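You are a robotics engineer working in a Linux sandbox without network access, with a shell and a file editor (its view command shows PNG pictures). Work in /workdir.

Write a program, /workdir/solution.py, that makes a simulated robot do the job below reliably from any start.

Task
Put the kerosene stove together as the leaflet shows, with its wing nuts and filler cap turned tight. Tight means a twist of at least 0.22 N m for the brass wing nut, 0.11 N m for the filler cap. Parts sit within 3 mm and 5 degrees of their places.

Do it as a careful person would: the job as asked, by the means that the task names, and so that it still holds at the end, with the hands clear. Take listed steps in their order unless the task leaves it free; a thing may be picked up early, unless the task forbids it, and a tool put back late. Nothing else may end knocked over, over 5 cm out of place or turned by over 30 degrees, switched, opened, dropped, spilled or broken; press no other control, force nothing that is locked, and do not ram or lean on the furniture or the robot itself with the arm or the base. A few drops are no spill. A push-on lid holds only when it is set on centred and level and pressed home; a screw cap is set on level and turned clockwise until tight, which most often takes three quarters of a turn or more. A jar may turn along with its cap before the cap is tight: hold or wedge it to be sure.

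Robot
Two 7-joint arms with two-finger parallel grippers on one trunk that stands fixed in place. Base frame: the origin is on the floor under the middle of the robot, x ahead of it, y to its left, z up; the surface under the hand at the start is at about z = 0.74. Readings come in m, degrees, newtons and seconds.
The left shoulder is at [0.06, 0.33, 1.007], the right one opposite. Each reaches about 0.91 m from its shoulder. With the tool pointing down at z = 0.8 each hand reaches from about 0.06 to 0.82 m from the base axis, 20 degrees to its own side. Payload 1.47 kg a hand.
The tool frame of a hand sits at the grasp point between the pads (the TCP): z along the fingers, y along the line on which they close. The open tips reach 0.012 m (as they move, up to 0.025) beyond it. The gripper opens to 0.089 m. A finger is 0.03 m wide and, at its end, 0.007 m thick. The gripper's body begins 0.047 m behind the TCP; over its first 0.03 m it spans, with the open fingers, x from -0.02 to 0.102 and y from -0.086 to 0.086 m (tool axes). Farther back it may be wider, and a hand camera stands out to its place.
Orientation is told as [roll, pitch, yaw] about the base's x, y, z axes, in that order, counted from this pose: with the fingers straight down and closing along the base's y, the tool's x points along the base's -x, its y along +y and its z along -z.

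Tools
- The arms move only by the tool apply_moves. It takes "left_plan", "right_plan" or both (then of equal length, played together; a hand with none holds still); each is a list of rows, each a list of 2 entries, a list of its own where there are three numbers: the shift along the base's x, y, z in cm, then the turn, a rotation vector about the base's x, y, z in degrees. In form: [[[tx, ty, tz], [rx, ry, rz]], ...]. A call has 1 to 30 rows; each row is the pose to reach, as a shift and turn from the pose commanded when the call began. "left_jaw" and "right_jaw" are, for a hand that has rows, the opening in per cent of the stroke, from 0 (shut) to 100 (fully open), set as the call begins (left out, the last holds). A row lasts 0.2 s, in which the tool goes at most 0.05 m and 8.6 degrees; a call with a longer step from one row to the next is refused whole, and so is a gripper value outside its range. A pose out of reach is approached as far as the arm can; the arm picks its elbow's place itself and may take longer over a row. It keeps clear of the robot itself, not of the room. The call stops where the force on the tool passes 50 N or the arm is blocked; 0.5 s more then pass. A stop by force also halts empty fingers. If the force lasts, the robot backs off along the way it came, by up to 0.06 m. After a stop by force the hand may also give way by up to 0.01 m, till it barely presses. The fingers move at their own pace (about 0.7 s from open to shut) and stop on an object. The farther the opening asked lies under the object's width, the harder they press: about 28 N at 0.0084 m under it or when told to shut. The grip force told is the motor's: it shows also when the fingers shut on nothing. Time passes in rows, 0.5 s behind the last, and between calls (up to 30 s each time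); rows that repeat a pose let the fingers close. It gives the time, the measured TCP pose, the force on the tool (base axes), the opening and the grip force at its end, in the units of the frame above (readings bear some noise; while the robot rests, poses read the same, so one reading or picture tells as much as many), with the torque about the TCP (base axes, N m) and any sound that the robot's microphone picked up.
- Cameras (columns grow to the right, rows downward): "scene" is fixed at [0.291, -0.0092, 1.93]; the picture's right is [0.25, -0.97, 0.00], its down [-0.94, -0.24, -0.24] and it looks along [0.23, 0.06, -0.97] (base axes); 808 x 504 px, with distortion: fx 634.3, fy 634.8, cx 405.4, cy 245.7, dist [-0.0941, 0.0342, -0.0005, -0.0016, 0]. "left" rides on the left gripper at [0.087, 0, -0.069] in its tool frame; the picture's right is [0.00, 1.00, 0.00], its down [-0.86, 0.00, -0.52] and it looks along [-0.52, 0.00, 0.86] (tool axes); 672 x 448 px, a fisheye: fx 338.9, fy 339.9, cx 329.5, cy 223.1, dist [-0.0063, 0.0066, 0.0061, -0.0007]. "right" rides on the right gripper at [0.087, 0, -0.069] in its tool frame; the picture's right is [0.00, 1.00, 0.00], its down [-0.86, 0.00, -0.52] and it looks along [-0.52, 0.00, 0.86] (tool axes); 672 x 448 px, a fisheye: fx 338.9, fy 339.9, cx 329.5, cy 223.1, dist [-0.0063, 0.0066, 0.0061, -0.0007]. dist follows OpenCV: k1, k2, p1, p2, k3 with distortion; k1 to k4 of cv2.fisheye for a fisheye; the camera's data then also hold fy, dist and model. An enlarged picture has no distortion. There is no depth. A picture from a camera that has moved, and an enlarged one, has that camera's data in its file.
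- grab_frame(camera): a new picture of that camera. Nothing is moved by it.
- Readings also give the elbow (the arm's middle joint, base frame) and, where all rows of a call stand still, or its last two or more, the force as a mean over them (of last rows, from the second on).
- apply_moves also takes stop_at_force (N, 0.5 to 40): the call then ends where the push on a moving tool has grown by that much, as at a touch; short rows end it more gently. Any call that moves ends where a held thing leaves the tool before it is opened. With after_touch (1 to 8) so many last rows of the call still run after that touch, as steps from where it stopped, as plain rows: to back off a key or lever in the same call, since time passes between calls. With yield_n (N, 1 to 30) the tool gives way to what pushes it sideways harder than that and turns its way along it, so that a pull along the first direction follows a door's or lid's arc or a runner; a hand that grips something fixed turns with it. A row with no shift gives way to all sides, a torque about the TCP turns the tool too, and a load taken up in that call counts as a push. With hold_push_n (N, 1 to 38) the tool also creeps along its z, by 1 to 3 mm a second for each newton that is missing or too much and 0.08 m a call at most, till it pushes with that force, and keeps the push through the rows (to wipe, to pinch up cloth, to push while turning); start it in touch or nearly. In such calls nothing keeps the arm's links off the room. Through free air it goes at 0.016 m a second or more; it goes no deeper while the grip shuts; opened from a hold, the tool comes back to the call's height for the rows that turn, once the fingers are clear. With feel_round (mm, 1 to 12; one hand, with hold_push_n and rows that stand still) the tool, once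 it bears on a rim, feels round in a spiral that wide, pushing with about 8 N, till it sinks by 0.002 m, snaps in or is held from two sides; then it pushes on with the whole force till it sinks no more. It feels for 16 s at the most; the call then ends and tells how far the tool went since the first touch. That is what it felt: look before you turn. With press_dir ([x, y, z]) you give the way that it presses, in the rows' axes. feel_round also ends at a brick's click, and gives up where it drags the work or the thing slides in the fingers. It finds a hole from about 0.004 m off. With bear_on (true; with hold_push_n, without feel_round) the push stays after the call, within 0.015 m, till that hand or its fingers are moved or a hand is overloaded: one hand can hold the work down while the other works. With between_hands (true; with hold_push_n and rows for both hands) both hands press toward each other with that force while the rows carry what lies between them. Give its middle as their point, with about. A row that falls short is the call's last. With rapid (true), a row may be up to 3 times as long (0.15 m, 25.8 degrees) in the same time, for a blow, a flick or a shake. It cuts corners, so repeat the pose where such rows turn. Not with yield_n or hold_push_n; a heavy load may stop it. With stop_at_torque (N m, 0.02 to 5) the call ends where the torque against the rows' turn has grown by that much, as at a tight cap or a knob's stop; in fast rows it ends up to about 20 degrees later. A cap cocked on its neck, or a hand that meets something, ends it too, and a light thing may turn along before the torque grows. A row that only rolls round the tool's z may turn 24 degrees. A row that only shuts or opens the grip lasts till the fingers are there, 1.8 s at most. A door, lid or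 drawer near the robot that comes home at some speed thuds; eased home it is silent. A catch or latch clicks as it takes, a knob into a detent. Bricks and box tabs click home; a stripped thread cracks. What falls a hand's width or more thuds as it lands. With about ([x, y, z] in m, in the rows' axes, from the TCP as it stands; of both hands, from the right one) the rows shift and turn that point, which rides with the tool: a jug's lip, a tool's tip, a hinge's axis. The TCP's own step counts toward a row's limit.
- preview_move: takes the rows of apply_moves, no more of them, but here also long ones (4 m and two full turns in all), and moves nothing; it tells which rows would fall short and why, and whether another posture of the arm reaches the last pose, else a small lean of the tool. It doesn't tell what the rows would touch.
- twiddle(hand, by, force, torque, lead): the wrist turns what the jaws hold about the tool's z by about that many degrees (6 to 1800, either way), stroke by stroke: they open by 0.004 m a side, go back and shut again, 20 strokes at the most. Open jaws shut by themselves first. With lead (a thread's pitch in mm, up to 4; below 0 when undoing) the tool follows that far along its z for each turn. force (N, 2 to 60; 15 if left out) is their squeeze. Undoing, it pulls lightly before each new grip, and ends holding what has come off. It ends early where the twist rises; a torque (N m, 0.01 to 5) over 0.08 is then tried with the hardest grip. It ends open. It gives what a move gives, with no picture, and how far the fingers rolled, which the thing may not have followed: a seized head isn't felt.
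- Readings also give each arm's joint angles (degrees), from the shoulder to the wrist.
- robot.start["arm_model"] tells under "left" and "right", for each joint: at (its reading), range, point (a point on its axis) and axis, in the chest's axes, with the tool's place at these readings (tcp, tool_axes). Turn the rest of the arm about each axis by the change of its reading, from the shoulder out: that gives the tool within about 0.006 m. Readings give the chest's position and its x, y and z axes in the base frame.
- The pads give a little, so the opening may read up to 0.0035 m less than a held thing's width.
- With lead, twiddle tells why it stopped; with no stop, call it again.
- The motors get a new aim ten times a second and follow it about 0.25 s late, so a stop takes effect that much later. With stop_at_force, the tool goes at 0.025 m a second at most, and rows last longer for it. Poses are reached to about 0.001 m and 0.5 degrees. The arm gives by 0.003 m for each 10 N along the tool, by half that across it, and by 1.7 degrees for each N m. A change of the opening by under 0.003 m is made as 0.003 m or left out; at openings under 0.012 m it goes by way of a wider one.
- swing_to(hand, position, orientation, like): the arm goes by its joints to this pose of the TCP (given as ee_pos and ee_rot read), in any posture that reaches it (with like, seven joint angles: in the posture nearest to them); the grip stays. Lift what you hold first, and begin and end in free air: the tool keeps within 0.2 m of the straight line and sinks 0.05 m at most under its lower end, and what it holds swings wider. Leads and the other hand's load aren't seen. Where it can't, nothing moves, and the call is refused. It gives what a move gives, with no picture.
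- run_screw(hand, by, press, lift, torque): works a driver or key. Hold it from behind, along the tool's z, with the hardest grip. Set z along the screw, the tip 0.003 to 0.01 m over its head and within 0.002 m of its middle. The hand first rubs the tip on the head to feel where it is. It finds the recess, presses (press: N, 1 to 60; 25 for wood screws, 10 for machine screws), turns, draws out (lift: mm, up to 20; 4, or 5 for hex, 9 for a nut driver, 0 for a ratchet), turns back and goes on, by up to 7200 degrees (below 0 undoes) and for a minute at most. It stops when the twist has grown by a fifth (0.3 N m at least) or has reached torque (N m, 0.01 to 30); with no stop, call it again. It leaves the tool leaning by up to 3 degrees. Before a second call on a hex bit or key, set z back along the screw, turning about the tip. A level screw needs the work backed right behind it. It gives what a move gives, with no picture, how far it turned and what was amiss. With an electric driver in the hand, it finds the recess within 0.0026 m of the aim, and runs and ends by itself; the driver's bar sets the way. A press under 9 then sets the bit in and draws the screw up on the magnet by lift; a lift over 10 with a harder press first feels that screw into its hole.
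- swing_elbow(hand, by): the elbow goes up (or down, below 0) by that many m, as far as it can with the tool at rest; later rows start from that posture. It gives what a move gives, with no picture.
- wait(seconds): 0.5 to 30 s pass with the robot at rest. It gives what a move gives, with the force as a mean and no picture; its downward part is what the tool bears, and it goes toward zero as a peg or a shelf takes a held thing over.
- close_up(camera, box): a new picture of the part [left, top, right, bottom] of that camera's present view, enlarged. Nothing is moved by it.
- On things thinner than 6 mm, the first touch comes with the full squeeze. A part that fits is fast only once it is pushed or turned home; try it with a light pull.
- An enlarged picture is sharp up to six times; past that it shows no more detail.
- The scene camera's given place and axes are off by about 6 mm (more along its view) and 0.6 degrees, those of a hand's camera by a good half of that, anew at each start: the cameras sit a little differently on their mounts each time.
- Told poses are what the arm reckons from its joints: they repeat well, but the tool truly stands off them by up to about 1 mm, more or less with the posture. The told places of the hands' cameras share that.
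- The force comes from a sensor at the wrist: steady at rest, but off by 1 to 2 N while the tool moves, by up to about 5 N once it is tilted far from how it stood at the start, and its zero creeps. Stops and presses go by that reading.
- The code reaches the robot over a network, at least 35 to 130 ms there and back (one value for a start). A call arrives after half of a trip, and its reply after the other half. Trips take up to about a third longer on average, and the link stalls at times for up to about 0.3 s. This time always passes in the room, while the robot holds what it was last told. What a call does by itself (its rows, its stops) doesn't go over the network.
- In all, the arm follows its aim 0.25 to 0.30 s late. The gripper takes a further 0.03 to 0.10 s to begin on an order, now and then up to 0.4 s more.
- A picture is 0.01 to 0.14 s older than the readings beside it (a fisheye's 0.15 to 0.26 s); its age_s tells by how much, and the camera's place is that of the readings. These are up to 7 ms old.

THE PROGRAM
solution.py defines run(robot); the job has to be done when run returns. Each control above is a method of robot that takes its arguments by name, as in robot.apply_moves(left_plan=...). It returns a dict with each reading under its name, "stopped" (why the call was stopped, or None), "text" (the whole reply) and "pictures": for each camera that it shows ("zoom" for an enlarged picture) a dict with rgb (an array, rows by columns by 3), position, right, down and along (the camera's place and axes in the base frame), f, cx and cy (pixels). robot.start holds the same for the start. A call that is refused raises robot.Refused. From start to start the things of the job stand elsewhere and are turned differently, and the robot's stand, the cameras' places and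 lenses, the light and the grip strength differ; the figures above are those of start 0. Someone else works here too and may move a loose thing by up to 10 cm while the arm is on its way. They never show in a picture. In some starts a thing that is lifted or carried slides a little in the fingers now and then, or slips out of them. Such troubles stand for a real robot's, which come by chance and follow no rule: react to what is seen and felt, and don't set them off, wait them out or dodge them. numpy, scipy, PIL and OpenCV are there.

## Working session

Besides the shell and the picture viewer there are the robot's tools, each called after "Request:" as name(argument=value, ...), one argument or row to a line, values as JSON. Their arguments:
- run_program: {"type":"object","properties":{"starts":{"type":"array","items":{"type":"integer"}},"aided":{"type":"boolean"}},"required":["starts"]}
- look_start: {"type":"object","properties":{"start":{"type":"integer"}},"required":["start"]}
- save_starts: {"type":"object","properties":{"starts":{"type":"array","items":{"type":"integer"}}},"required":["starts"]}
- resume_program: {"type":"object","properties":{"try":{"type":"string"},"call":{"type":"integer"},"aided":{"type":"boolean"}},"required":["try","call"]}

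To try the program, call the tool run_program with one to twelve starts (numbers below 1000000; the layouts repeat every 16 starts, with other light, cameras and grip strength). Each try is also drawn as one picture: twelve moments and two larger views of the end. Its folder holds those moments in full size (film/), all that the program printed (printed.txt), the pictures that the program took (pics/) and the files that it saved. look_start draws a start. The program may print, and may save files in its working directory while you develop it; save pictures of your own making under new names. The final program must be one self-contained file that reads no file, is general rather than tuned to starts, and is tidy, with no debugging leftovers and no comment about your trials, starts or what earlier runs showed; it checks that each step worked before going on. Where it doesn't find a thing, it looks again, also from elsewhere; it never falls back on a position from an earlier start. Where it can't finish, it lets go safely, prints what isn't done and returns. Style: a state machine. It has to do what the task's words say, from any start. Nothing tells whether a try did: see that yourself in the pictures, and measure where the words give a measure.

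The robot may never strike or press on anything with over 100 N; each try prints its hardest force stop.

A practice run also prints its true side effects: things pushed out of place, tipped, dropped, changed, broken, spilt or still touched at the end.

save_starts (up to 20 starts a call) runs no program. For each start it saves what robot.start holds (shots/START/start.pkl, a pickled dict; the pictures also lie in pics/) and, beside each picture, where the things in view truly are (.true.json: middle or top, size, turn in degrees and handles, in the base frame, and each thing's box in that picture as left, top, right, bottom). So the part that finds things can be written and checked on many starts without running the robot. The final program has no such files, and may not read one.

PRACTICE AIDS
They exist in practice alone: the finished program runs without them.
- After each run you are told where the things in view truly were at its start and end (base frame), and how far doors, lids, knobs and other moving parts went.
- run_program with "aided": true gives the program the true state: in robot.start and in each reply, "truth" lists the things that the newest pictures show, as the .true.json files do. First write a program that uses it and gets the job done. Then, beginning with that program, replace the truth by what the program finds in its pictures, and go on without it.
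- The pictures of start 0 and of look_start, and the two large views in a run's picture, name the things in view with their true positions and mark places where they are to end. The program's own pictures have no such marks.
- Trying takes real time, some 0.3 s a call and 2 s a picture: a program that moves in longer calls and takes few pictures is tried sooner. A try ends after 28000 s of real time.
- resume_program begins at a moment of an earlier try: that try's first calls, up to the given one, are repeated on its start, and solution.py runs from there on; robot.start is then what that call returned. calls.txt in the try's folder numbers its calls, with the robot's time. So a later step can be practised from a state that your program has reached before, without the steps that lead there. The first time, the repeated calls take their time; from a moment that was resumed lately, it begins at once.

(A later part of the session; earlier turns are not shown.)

```bash
cd /workdir && wc -l src/*.py dev/*.py && cat src/a_geometry.py src/b_parts.py
```

```text
   254 src/a_geometry.py
   206 src/b_parts.py
   359 src/c_vision.py
   219 src/d_arm.py
   148 src/e_bench.py
   226 src/f_planner.py
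   458 src/g_task.py
    34 dev/ba.py
    39 dev/col.py
    24 dev/det.py
    11 dev/e1.py
     7 dev/e10.py
    10 dev/e11.py
     7 dev/e12.py
    11 dev/e13.py
    13 dev/e14.py
     7 dev/e15.py
    26 dev/e16.py
    32 dev/e17.py
    20 dev/e18.py
    26 dev/e2.py
    22 dev/e3.py
    29 dev/e4.py
    16 dev/e5.py
     8 dev/e6.py
    22 dev/e7.py
    27 dev/e8.py
    17 dev/e9.py
    10 dev/gv.py
    86 dev/hooks.py
    28 dev/kin.py
    18 dev/lay.py
    15 dev/lay2.py
  1870 dev/lib.py
    14 dev/map.py
    46 dev/mock.py
    14 dev/mont.py
   142 dev/old_task.py
     7 dev/pk.py
    18 dev/pv.py
    28 dev/sv.py
    25 dev/t.py
    46 dev/vis.py
    77 dev/xlib.py
  4722 total
"""Puts the kerosene stove together with a two-armed robot.

The hand cameras find every part by its colour and then fit its edges to a model of it. A small planner
chooses hand, grip and path. A state machine works through the leaflet and checks each step before the next.
Lengths are in metres (in the shape tables in millimetres), angles in degrees, poses are 4 x 4 matrices.
"""
import functools
import itertools
import math
from dataclasses import dataclass
from enum import Enum

import cv2
import numpy as np
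from scipy.spatial.transform import Rotation

MM = 0.001
TABLE = 0.74


class Trouble(Exception):
    """A step did not work out; the text says why."""


# ---------------------------------------------------------------------------------------------- geometry

def frame(position=(0, 0, 0), roll=0.0, pitch=0.0, yaw=0.0):
    """The pose, or the stack of poses, at a position and turned about the base's x, y and z in that order."""
    angles = np.stack(np.broadcast_arrays(roll, pitch, yaw), -1)
    shape = np.broadcast_shapes(angles.shape, np.shape(position))[:-1]
    pose = np.zeros(shape + (4, 4))
    turns = Rotation.from_euler("xyz", angles.reshape(-1, 3), degrees=True).as_matrix()
    pose[..., :3, :3] = turns.reshape(angles.shape + (3,))
    pose[..., :3, 3] = position
    pose[..., 3, 3] = 1
    return pose


def twist(vector):
    """The pose that shifts by vector[:3] and turns by the rotation vector vector[3:]."""
    pose = np.eye(4)
    pose[:3, :3] = cv2.Rodrigues(np.radians(np.asarray(vector[3:], float)))[0]
    pose[:3, 3] = vector[:3]
    return pose


def shifted(pose, x=0.0, y=0.0, z=0.0):
    """The pose moved along the base's axes."""
    return frame((x, y, z)) @ pose


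def carry(pose, points):
    return points @ np.swapaxes(pose[..., :3, :3], -1, -2) + pose[..., None, :3, 3]


def step_between(start, end):
    """The shift and the rotation vector, in the base's axes, that lead from one pose to another."""
    turn = Rotation.from_matrix(end[..., :3, :3] @ np.swapaxes(start[..., :3, :3], -1, -2))
    return end[..., :3, 3] - start[..., :3, 3], turn.as_rotvec(degrees=True)


def length(vectors):
    return np.linalg.norm(vectors, axis=-1)


def unit(vectors):
    return vectors / np.maximum(length(vectors), 1e-12)[..., None]


def dot(a, b):
    return (a * b).sum(-1)


def wrap(angle, period=360.0):
    return (angle + period / 2) % period - period / 2


def bearing(vector):
    return np.degrees(np.arctan2(vector[..., 1], vector[..., 0]))


def polar(radius, angle):
    return radius * math.cos(math.radians(angle)), radius * math.sin(math.radians(angle))


def lean(pose):
    """The angle between a pose's z axis and the base's."""
    return math.degrees(math.acos(np.clip(pose[2, 2], -1, 1)))


inverse = np.linalg.inv
FINGERS_DOWN = frame(pitch=180)


def tool_pose(position, roll=0.0, pitch=0.0, yaw=0.0):
    return frame(position, roll, pitch, yaw) @ FINGERS_DOWN


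def tool_angles(pose):
    return Rotation.from_matrix((pose @ FINGERS_DOWN)[..., :3, :3]).as_euler("xyz", degrees=True)


def span(low, high, step):
    return np.linspace(low, high, max(2, math.ceil(abs(high - low) / step) + 1))


class Tube:
    """An upright hollow or solid cylinder."""

    def __init__(self, outer, inner, low, high, at=(0, 0)):
        self.outer, self.inner, self.low, self.high = np.array([outer, inner, low, high]) * MM
        self.at = np.array(at) * MM

    def distance(self, points):
        radius = np.hypot(points[..., 0] - self.at[0], points[..., 1] - self.at[1])
        across = np.maximum(radius - self.outer, self.inner - radius) if self.inner else radius - self.outer
        along = np.maximum(points[..., 2] - self.high, self.low - points[..., 2])
        return np.hypot(np.maximum(across, 0), np.maximum(along, 0)) + np.minimum(np.maximum(across, along), 0)

    def hides(self, points, rays, reach):
        """Whether the rays that leave the points meet the tube within their reach."""
        flat, way = points[:, :2] - self.at, rays[:, :2]
        square = np.maximum(dot(way, way), 1e-12)
        nearest = -dot(flat, way) / square
        miss = dot(flat, flat) - nearest ** 2 * square
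        outer = np.sqrt(np.maximum((self.outer - 0.3 * MM) ** 2 - miss, 0) / square)
        inner = np.sqrt(np.maximum((self.inner + 0.3 * MM) ** 2 - miss, 0) / square) * (self.inner > 0)
        rise = np.where(np.abs(rays[:, 2]) < 1e-9, 1e-9, rays[:, 2])
        levels = (np.array([[self.low + 0.2 * MM], [self.high - 0.2 * MM]]) - points[:, 2]) / rise
        first, last = np.maximum(levels.min(0), MM), np.minimum(levels.max(0), reach)
        return ((np.minimum(last, nearest - inner) > np.maximum(first, nearest - outer))
                | (np.minimum(last, nearest + outer) > np.maximum(first, nearest + inner)))

    def skin(self, step):
        rings = [(self.outer, z) for z in span(self.low, self.high, step)]
        rings += [(r, z) for r in span(self.inner, self.outer, step)[:-1] for z in (self.low, self.high)]
        return np.array([(*(self.at + polar(r, angle)), z) for r, z in rings
                         for angle in np.linspace(0, 360, int(6.3 * r / step) + 6, endpoint=False)])


class Box:
    """A box given by its extents, turned about z."""

    def __init__(self, xs, ys, zs, yaw=0):
        extents = np.sort(np.array([xs, ys, zs]) * MM)
        self.half = (extents[:, 1] - extents[:, 0]) / 2
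        self.pose = frame(yaw=yaw) @ frame(extents.mean(1))

    def local(self, points):
        return (points - self.pose[:3, 3]) @ self.pose[:3, :3]

    def distance(self, points):
        beyond = np.abs(self.local(points)) - self.half
        return length(np.maximum(beyond, 0)) + np.minimum(beyond.max(-1), 0)

    def hides(self, points, rays, reach):
        start, way = self.local(points), rays @ self.pose[:3, :3]
        way = np.where(np.abs(way) < 1e-9, 1e-9, way)
        walls = np.stack([(sign * (self.half - 0.3 * MM) - start) / way for sign in (-1, 1)])
        return np.minimum(walls.max(0).min(1), reach) > np.maximum(walls.min(0).max(1), MM)

    def skin(self, step):
        grid = np.array(list(itertools.product(*(span(-half, half, step) for half in self.half))))
        return carry(self.pose, grid[(np.abs(grid) > self.half - 1e-9).any(1)])


def circle(radius, z, at=(0, 0)):
    """An edge, as sample points with their tangents."""
    angles = np.linspace(0, 2 * np.pi, int(16 + 1.2 * radius), endpoint=False)
    cos, sin = np.cos(angles), np.sin(angles)
    points = np.stack([at[0] + radius * cos, at[1] + radius * sin, z + 0 * cos], 1) * MM
    return np.hstack([points, np.stack([-sin, cos, 0 * cos], 1)])


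def polyline(*corners, yaw=0, step=3.0):
    """An edge, as sample points with their tangents."""
    corners = carry(frame(yaw=yaw), np.array(corners, float))
    return np.array([np.r_[(a + (b - a) * share) * MM, unit(b - a)] for a, b in zip(corners, corners[1:])
                     for count in [math.ceil(length(b - a) / step)] for share in (np.arange(count) + 0.5) / count])


class Flank:
    """The side of a cylinder or cone, whose outline depends on where it is seen from."""

    def __init__(self, radii, heights, at=(0, 0)):
        shares = np.linspace(0, 1, 4 + int(abs(heights[1] - heights[0]) / 4))[:, None]
        self.radii = (radii[0] + (radii[1] - radii[0]) * shares) * MM
        self.heights = (heights[0] + (heights[1] - heights[0]) * shares) * MM
        self.slope = (radii[1] - radii[0]) / (heights[1] - heights[0])
        self.at = np.array(at) * MM

    def outline(self, eye):
        offset = eye[:2] - self.at
        cosine = (self.radii[0, 0] + self.slope * (eye[2] - self.heights[0, 0])) / max(length(offset), 1e-9)
        if abs(cosine) > 0.9:
            return np.zeros((0, 6))
        edges = []
        for side in (-1, 1):
            out = np.array(polar(1, bearing(offset) + side * math.degrees(math.acos(cosine))))
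            tangent = np.tile(unit(np.r_[self.slope * out, 1]), (len(self.radii), 1))
            edges.append(np.hstack([self.at + self.radii * out, self.heights, tangent]))
        return np.vstack(edges)


class Shape:
    """Solids, for what a thing fills and hides, and edges, for what a camera sees of it.

    It looks the same again after a turn about z by its period; a round shape has none.
    """

    def __init__(self, solids, edges=(), flanks=(), period=None, step=7 * MM):
        self.solids, self.flanks, self.period = solids, flanks, period
        self.edges = np.vstack([np.zeros((0, 6)), *edges])
        self.skin = np.vstack([solid.skin(step) for solid in solids])
        self.radius = length(self.skin[:, :2]).max()
        self.bounds = self.skin.min(0), self.skin.max(0)
        self.reach = length(self.skin - np.mean(self.bounds, 0)).max()


@dataclass(eq=False)
class Thing:
    kind: str
    shape: Shape
    pose: np.ndarray

    @property
    def position(self):
        return self.pose[:3, 3]

    @property
    def middle(self):
        return carry(self.pose, np.mean(self.shape.bounds, 0)[None])[0]

    @property
    def skin(self):
        return carry(self.pose, self.shape.skin)

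    def at(self, pose):
        return Thing(self.kind, self.shape, pose)

    def distance(self, points, within=0.05):
        """How far the points are from the thing, told up to a limit."""
        local = (points - self.position) @ self.pose[:3, :3]
        near = ((local > self.shape.bounds[0] - within) & (local < self.shape.bounds[1] + within)).all(-1)
        distances = np.full(near.shape, within)
        if near.any():
            local = local[near]
            distances[near] = np.minimum(within, np.min([solid.distance(local) for solid in self.shape.solids], 0))
        return distances

    def hides(self, points, eye):
        local = carry(inverse(self.pose), np.vstack([eye, points]))
        rays = local[0] - local[1:]
        return np.any([solid.hides(local[1:], unit(rays), length(rays)) for solid in self.shape.solids], 0)


# ------------------------------------------------------------------------------------------------- parts

WICK_TUBES = [polar(34, angle) for angle in range(0, 360, 60)]
POSTS = [polar(96, angle) for angle in (90, 210, 330)]
NECK = polar(93, -90)
GAUGE_TUBE = polar(94.5, 30)
RACK_HOLES = [(x, 0, 8) for x in range(-90, 71, 32)]
BARS = range(0, 360, 72)


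def sleeve(outer, height):
    return Shape([Tube(outer, outer - 3, 0, height)],
                 [circle(outer, height), circle(outer - 3, height), circle(outer, 0)],
                 [Flank((outer, outer), (4, height - 4))])


def wing(yaw):
    profile = [(5.5, 9), (7.5, 15), (10, 17.5), (13, 18), (16, 16.5), (17, 13), (15, 8.5), (7.5, 3)]
    return [polyline(*[(x, y, z) for x, z in profile], yaw=yaw, step=1.5) for y in (-1.7, 1.7)]


SHAPES = {
    "tank": Shape(
        [Tube(114, 0, 0, 60), Tube(36, 0, 60, 91), Tube(64, 41, 91, 98.2), Tube(53.9, 48.8, 98, 106.2),
         Tube(27, 0, 91, 98.2), Tube(19, 0, 98, 110.2), Tube(10.4, 8.7, 60, 76.2, NECK),
         Tube(6.6, 4.4, 60, 84.2, GAUGE_TUBE)]
        + [Tube(7.3, 5.3, 60, 101.2, at) for at in WICK_TUBES]
        + [tube for at in POSTS for tube in (Tube(7, 0, 60, 190, at), Tube(3, 0, 190, 211, at))],
        [circle(19, 110.2), circle(22.05, 98.2), circle(27, 98.2), circle(41, 98.2), circle(48.8, 106.2),
         circle(53.9, 106.2), circle(64, 98.2)]
        + [circle(radius, 101.2, at) for at in WICK_TUBES for radius in (5.3, 7.3)]
        + [circle(radius, 76.2, NECK) for radius in (8.7, 10.4)]
        + [circle(radius, 84.2, GAUGE_TUBE) for radius in (4.4, 6.6)]
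        + [edge for at in POSTS for edge in (circle(7, 190, at), circle(2.2, 211, at))],
        [flank for at in POSTS for flank in (Flank((7, 7), (110, 186), at), Flank((3, 3), (193, 209), at))],
        period=360),
    "rack": Shape(
        [Box((-120, 120), (-25, 25), (0, 32))],
        [polyline((-120, -25, z), (120, -25, z), (120, 25, z), (-120, 25, z), (-120, -25, z)) for z in (0, 32)],
        period=180),
    "wick": Shape([Tube(4, 0, 0, 60)], [circle(4, 60), circle(4, 51), circle(4, 0)], [Flank((4, 4), (2, 58))]),
    "dipstick": Shape(
        [Tube(3, 0, 0, 33.5), Tube(7.5, 0, 33.5, 51)],
        [circle(1.5, 0), circle(5.5, 51), circle(5.5, 33.5)],
        [Flank((3, 3), (3, 32)), Flank((7.5, 7.5), (36.5, 48))], step=4 * MM),
    "cap": Shape([Tube(15.2, 0, 0, 17)], [circle(15.2, 0), circle(15, 16.8)], [Flank((15.2, 15.2), (2, 14))]),
    "narrow sleeve": sleeve(26, 68),
    "wide sleeve": sleeve(46, 78),
    "chimney": sleeve(60, 84),
    "spreader": Shape([Tube(22, 0, 0, 6), Tube(28, 0, 6, 9), Tube(7.5, 0, 9, 28)],
                      [circle(28, 9), circle(28, 6)], [Flank((7.5, 7.5), (16, 25))]),
    "plate": Shape(
        [Tube(120.5, 62.2, 0, 2.5), Tube(120.5, 117.5, 0, 12)],
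        [circle(120.5, 12), circle(117.5, 12), circle(120.5, 0), circle(62.2, 2.5)]
        + [circle(4, 2.5, at) for at in POSTS], period=120),
    "nut": Shape(
        [Tube(7, 3.15, 0, 9), Box((6, 17), (-1.7, 1.7), (7, 17)), Box((6, 17), (-1.7, 1.7), (7, 17), 180)],
        [circle(7.5, 0), circle(6.5, 9), circle(3.15, 9), *wing(0), *wing(180)],
        [Flank((7.4, 6.6), (1, 8))], period=180, step=4 * MM),
    "pan ring": Shape(
        [Tube(60, 54, 0, 6), Tube(72, 54, 6, 10)]
        + [box for yaw in BARS for box in (Box((34, 101), (-3, 3), (29, 41), yaw),
                                           Box((56, 70), (-3, 3), (10, 29), yaw))],
        [circle(72, 10), circle(54, 10)]
        + [polyline((36, y, z), (99, y, z), yaw=yaw, step=5) for yaw in BARS for y in (-3, 3) for z in (29, 41)],
        period=72),
}


def fingertip(opening):
    """How far the fingertips reach beyond the TCP; the fingers swing on links."""
    return math.sqrt(0.055 ** 2 - (0.035465 - (0.089 - opening) / 2) ** 2) - 0.030039


def hand_shape(opening):
    """The hand with its camera, in the tool frame."""
    return hand_with_gap(round(2 * opening / MM) / 2)


@functools.cache
def hand_with_gap(gap):
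    half, tip = gap / 2, fingertip(gap * MM) / MM
    fingers = [box for side in (-1, 1) for box in (
        Box((-15, 15), (side * half, side * (half + 7)), (tip - 42, tip)),
        Box((-11, 11), (side * (half + 7), side * (half + 13.5)), (tip - 42, tip - 9)),
        Box((-15, 15), (side * (half - 10), side * (half + 19)), (tip - 58, tip - 38)),
        Box((-8, 8), (side * half, side * min(half + 50, 87)), (-95, tip - 52)))]
    body = [Box((-28, 32), (-51, 51), (-150, -45)), Box((-58, -28), (-20, 20), (-120, -80)),
            Box((92, 112), (-18, 18), (-102, -62)), Box((70, 92), (-18, 18), (-102, -74)),
            Box((30, 80), (-5, 5), (-135, -100)), Tube(48, 0, -290, -150)]
    shape = Shape(fingers + body, step=22 * MM)
    shape.skin = np.vstack([shape.skin] + [box.skin(6 * MM) for box in fingers[0::4] + fingers[1::4]])
    shape.solids = fingers + body[:1]
    return shape


@dataclass
class Grip:
    """A way to hold a part: the tool's pose in the part's frame, the part's width there, the opening to come with."""
    pose: np.ndarray
    width: float
    opening: float
    cost: float = 0.0

    @property
    def release(self):
        return max(self.width + 8 * MM, 13 * MM)

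    def turned(self, yaw):
        return Grip(frame(yaw=yaw) @ self.pose, self.width, self.opening, self.cost)


def pinches(point, depth, width, opening, pitches=(0, 10, -10, 20, -20, 30, -30), base=np.eye(4), cost=0.0):
    """Grips on a point, closing along y, with the lowest corner of the fingertips depth under it (all in mm)."""
    grips = []
    for pitch, yaw in itertools.product(pitches, (0, 180)):
        cos, sin = polar(1, abs(pitch))
        inward = min(15, depth / max(2 * sin, 1e-9))
        upward = (depth - inward * sin) / cos
        pad = np.array([np.sign(pitch) * (inward - 15), 0, fingertip(width * MM) / MM - upward])
        pose = base @ tool_pose(np.array(point) * MM, 0, pitch, yaw) @ frame(-pad * MM)
        grips.append(Grip(pose, width * MM, opening * MM, cost + abs(pitch) / 7))
    return grips


ANY_TURN = range(0, 360, 15)
LYING_DIPSTICK = frame((0, 0, 7.8 * MM), pitch=83) @ frame((0, 0, -42.25 * MM))

GRIPS = {
    "wick": (pinches((0, 0, 56), 10, 8, 22, (0, 10, -10, 20, -20)), ANY_TURN[:12]),
    "dipstick": (pinches((0, 0, 7.5), 6.3, 15, 27, (35, 45, 25, 55, 0, 15, -15, -30, -45), inverse(LYING_DIPSTICK)), [0]),
    "cap": (pinches((0, 0, 11), 7, 30.4, 44, (0,)), ANY_TURN[:12]),
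    "narrow sleeve": (pinches((0, 0, 58), 12, 52, 70), ANY_TURN[:12]),
    "spreader": (pinches((0, 0, 22), 9, 15, 34), ANY_TURN[:12]),
    "wide sleeve": (pinches((0, 43.2, 73), 5, 5.7, 22), ANY_TURN),
    "chimney": (pinches((0, 57.5, 79), 5, 5, 22), ANY_TURN),
    "plate": (pinches((0, 0, 1), 1, 58, 65, (0,), frame((0, -90 * MM, 0.7 * MM), roll=-1.5)), ANY_TURN),
    "nut": (pinches((0, 0, 5), 3, 14.5, 26) + pinches((0, 0, 13), 8, 34, 44, base=frame(yaw=90), cost=1.5), [0]),
    "pan ring": (pinches((53, 0, 36), 9, 6, 22, (0,)) + pinches((53, 0, 36), 11, 6, 22, (10, -10, 20, -20), cost=3), BARS),
    "tank": (pinches((0, 0, 106), 3.3, 38, 48, (0, 10, -10)), ANY_TURN[:12]),
    "rack": (pinches((0, 0, 24), 12, 50, 64), [0]),
}


@dataclass
class Thread:
    """How a part is screwed down, with lengths in mm.

    When set on, it stands slack above its home. The fingertips work at tips above its foot, and the jaws change
    between shut and wide. A winged part is driven by its wings, which lie loosely between the jaws.
    """
    pitch: float
    slack: float
    tips: float
    shut: float
    wide: float
    torque: float
    winged: bool


CAP_THREAD = Thread(2.0, 4.5, 4.0, 0, 42, 0.26, False)
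NUT_THREAD = Thread(1.0, 6.5, 10.5, 8, 40, 0.34, True)


@dataclass(eq=False)
class Seat:
    """Where a part belongs on the tank, with heights in mm.

    Its foot is home at level. Counted from there, it is brought at hover, meets its guide at entry, is surely in
    the guide below inside, and is let go at drop or, without one, where it bears.
    """
    kind: str
    spot: tuple
    level: float
    hover: float
    entry: float
    inside: float
    drop: float = None
    yaws: range = ANY_TURN
    thread: Thread = None

    @property
    def rest(self):
        """How far over its home the part is when the hand lets go."""
        return (self.thread.slack if self.thread else self.drop or 0) * MM

    def pose(self, yaw=0):
        return frame(np.array([*self.spot, self.level]) * MM, yaw=yaw)


MIDDLE = (0, 0)
LEAFLET = [
    *(Seat("wick", spot, 60, 62, 41, 30, drop=9) for spot in WICK_TUBES),
    Seat("dipstick", GAUGE_TUBE, 60, 45, 24, 14, drop=3),
    Seat("cap", NECK, 62, 40, 14, 8, thread=CAP_THREAD),
    Seat("narrow sleeve", MIDDLE, 98.2, 40, 14, 3),
    Seat("spreader", MIDDLE, 160.2, 35, 6, 3),
    Seat("wide sleeve", MIDDLE, 98.2, 105, 71, 6.5, drop=5),
    Seat("chimney", MIDDLE, 98.2, 105, 78, 7, drop=6.5),
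    Seat("plate", MIDDLE, 190, 42, 21, 3, yaws=range(0, 360, 120)),
    *(Seat("nut", spot, 192.5, 40, 18.5, 14, thread=NUT_THREAD) for spot in POSTS),
    Seat("pan ring", MIDDLE, 186.5, 50, 6, 3, yaws=range(-90, 270, 72)),
]
ON_THE_TABLE = Seat("any", MIDDLE, 0, 95, 0, 6)
```

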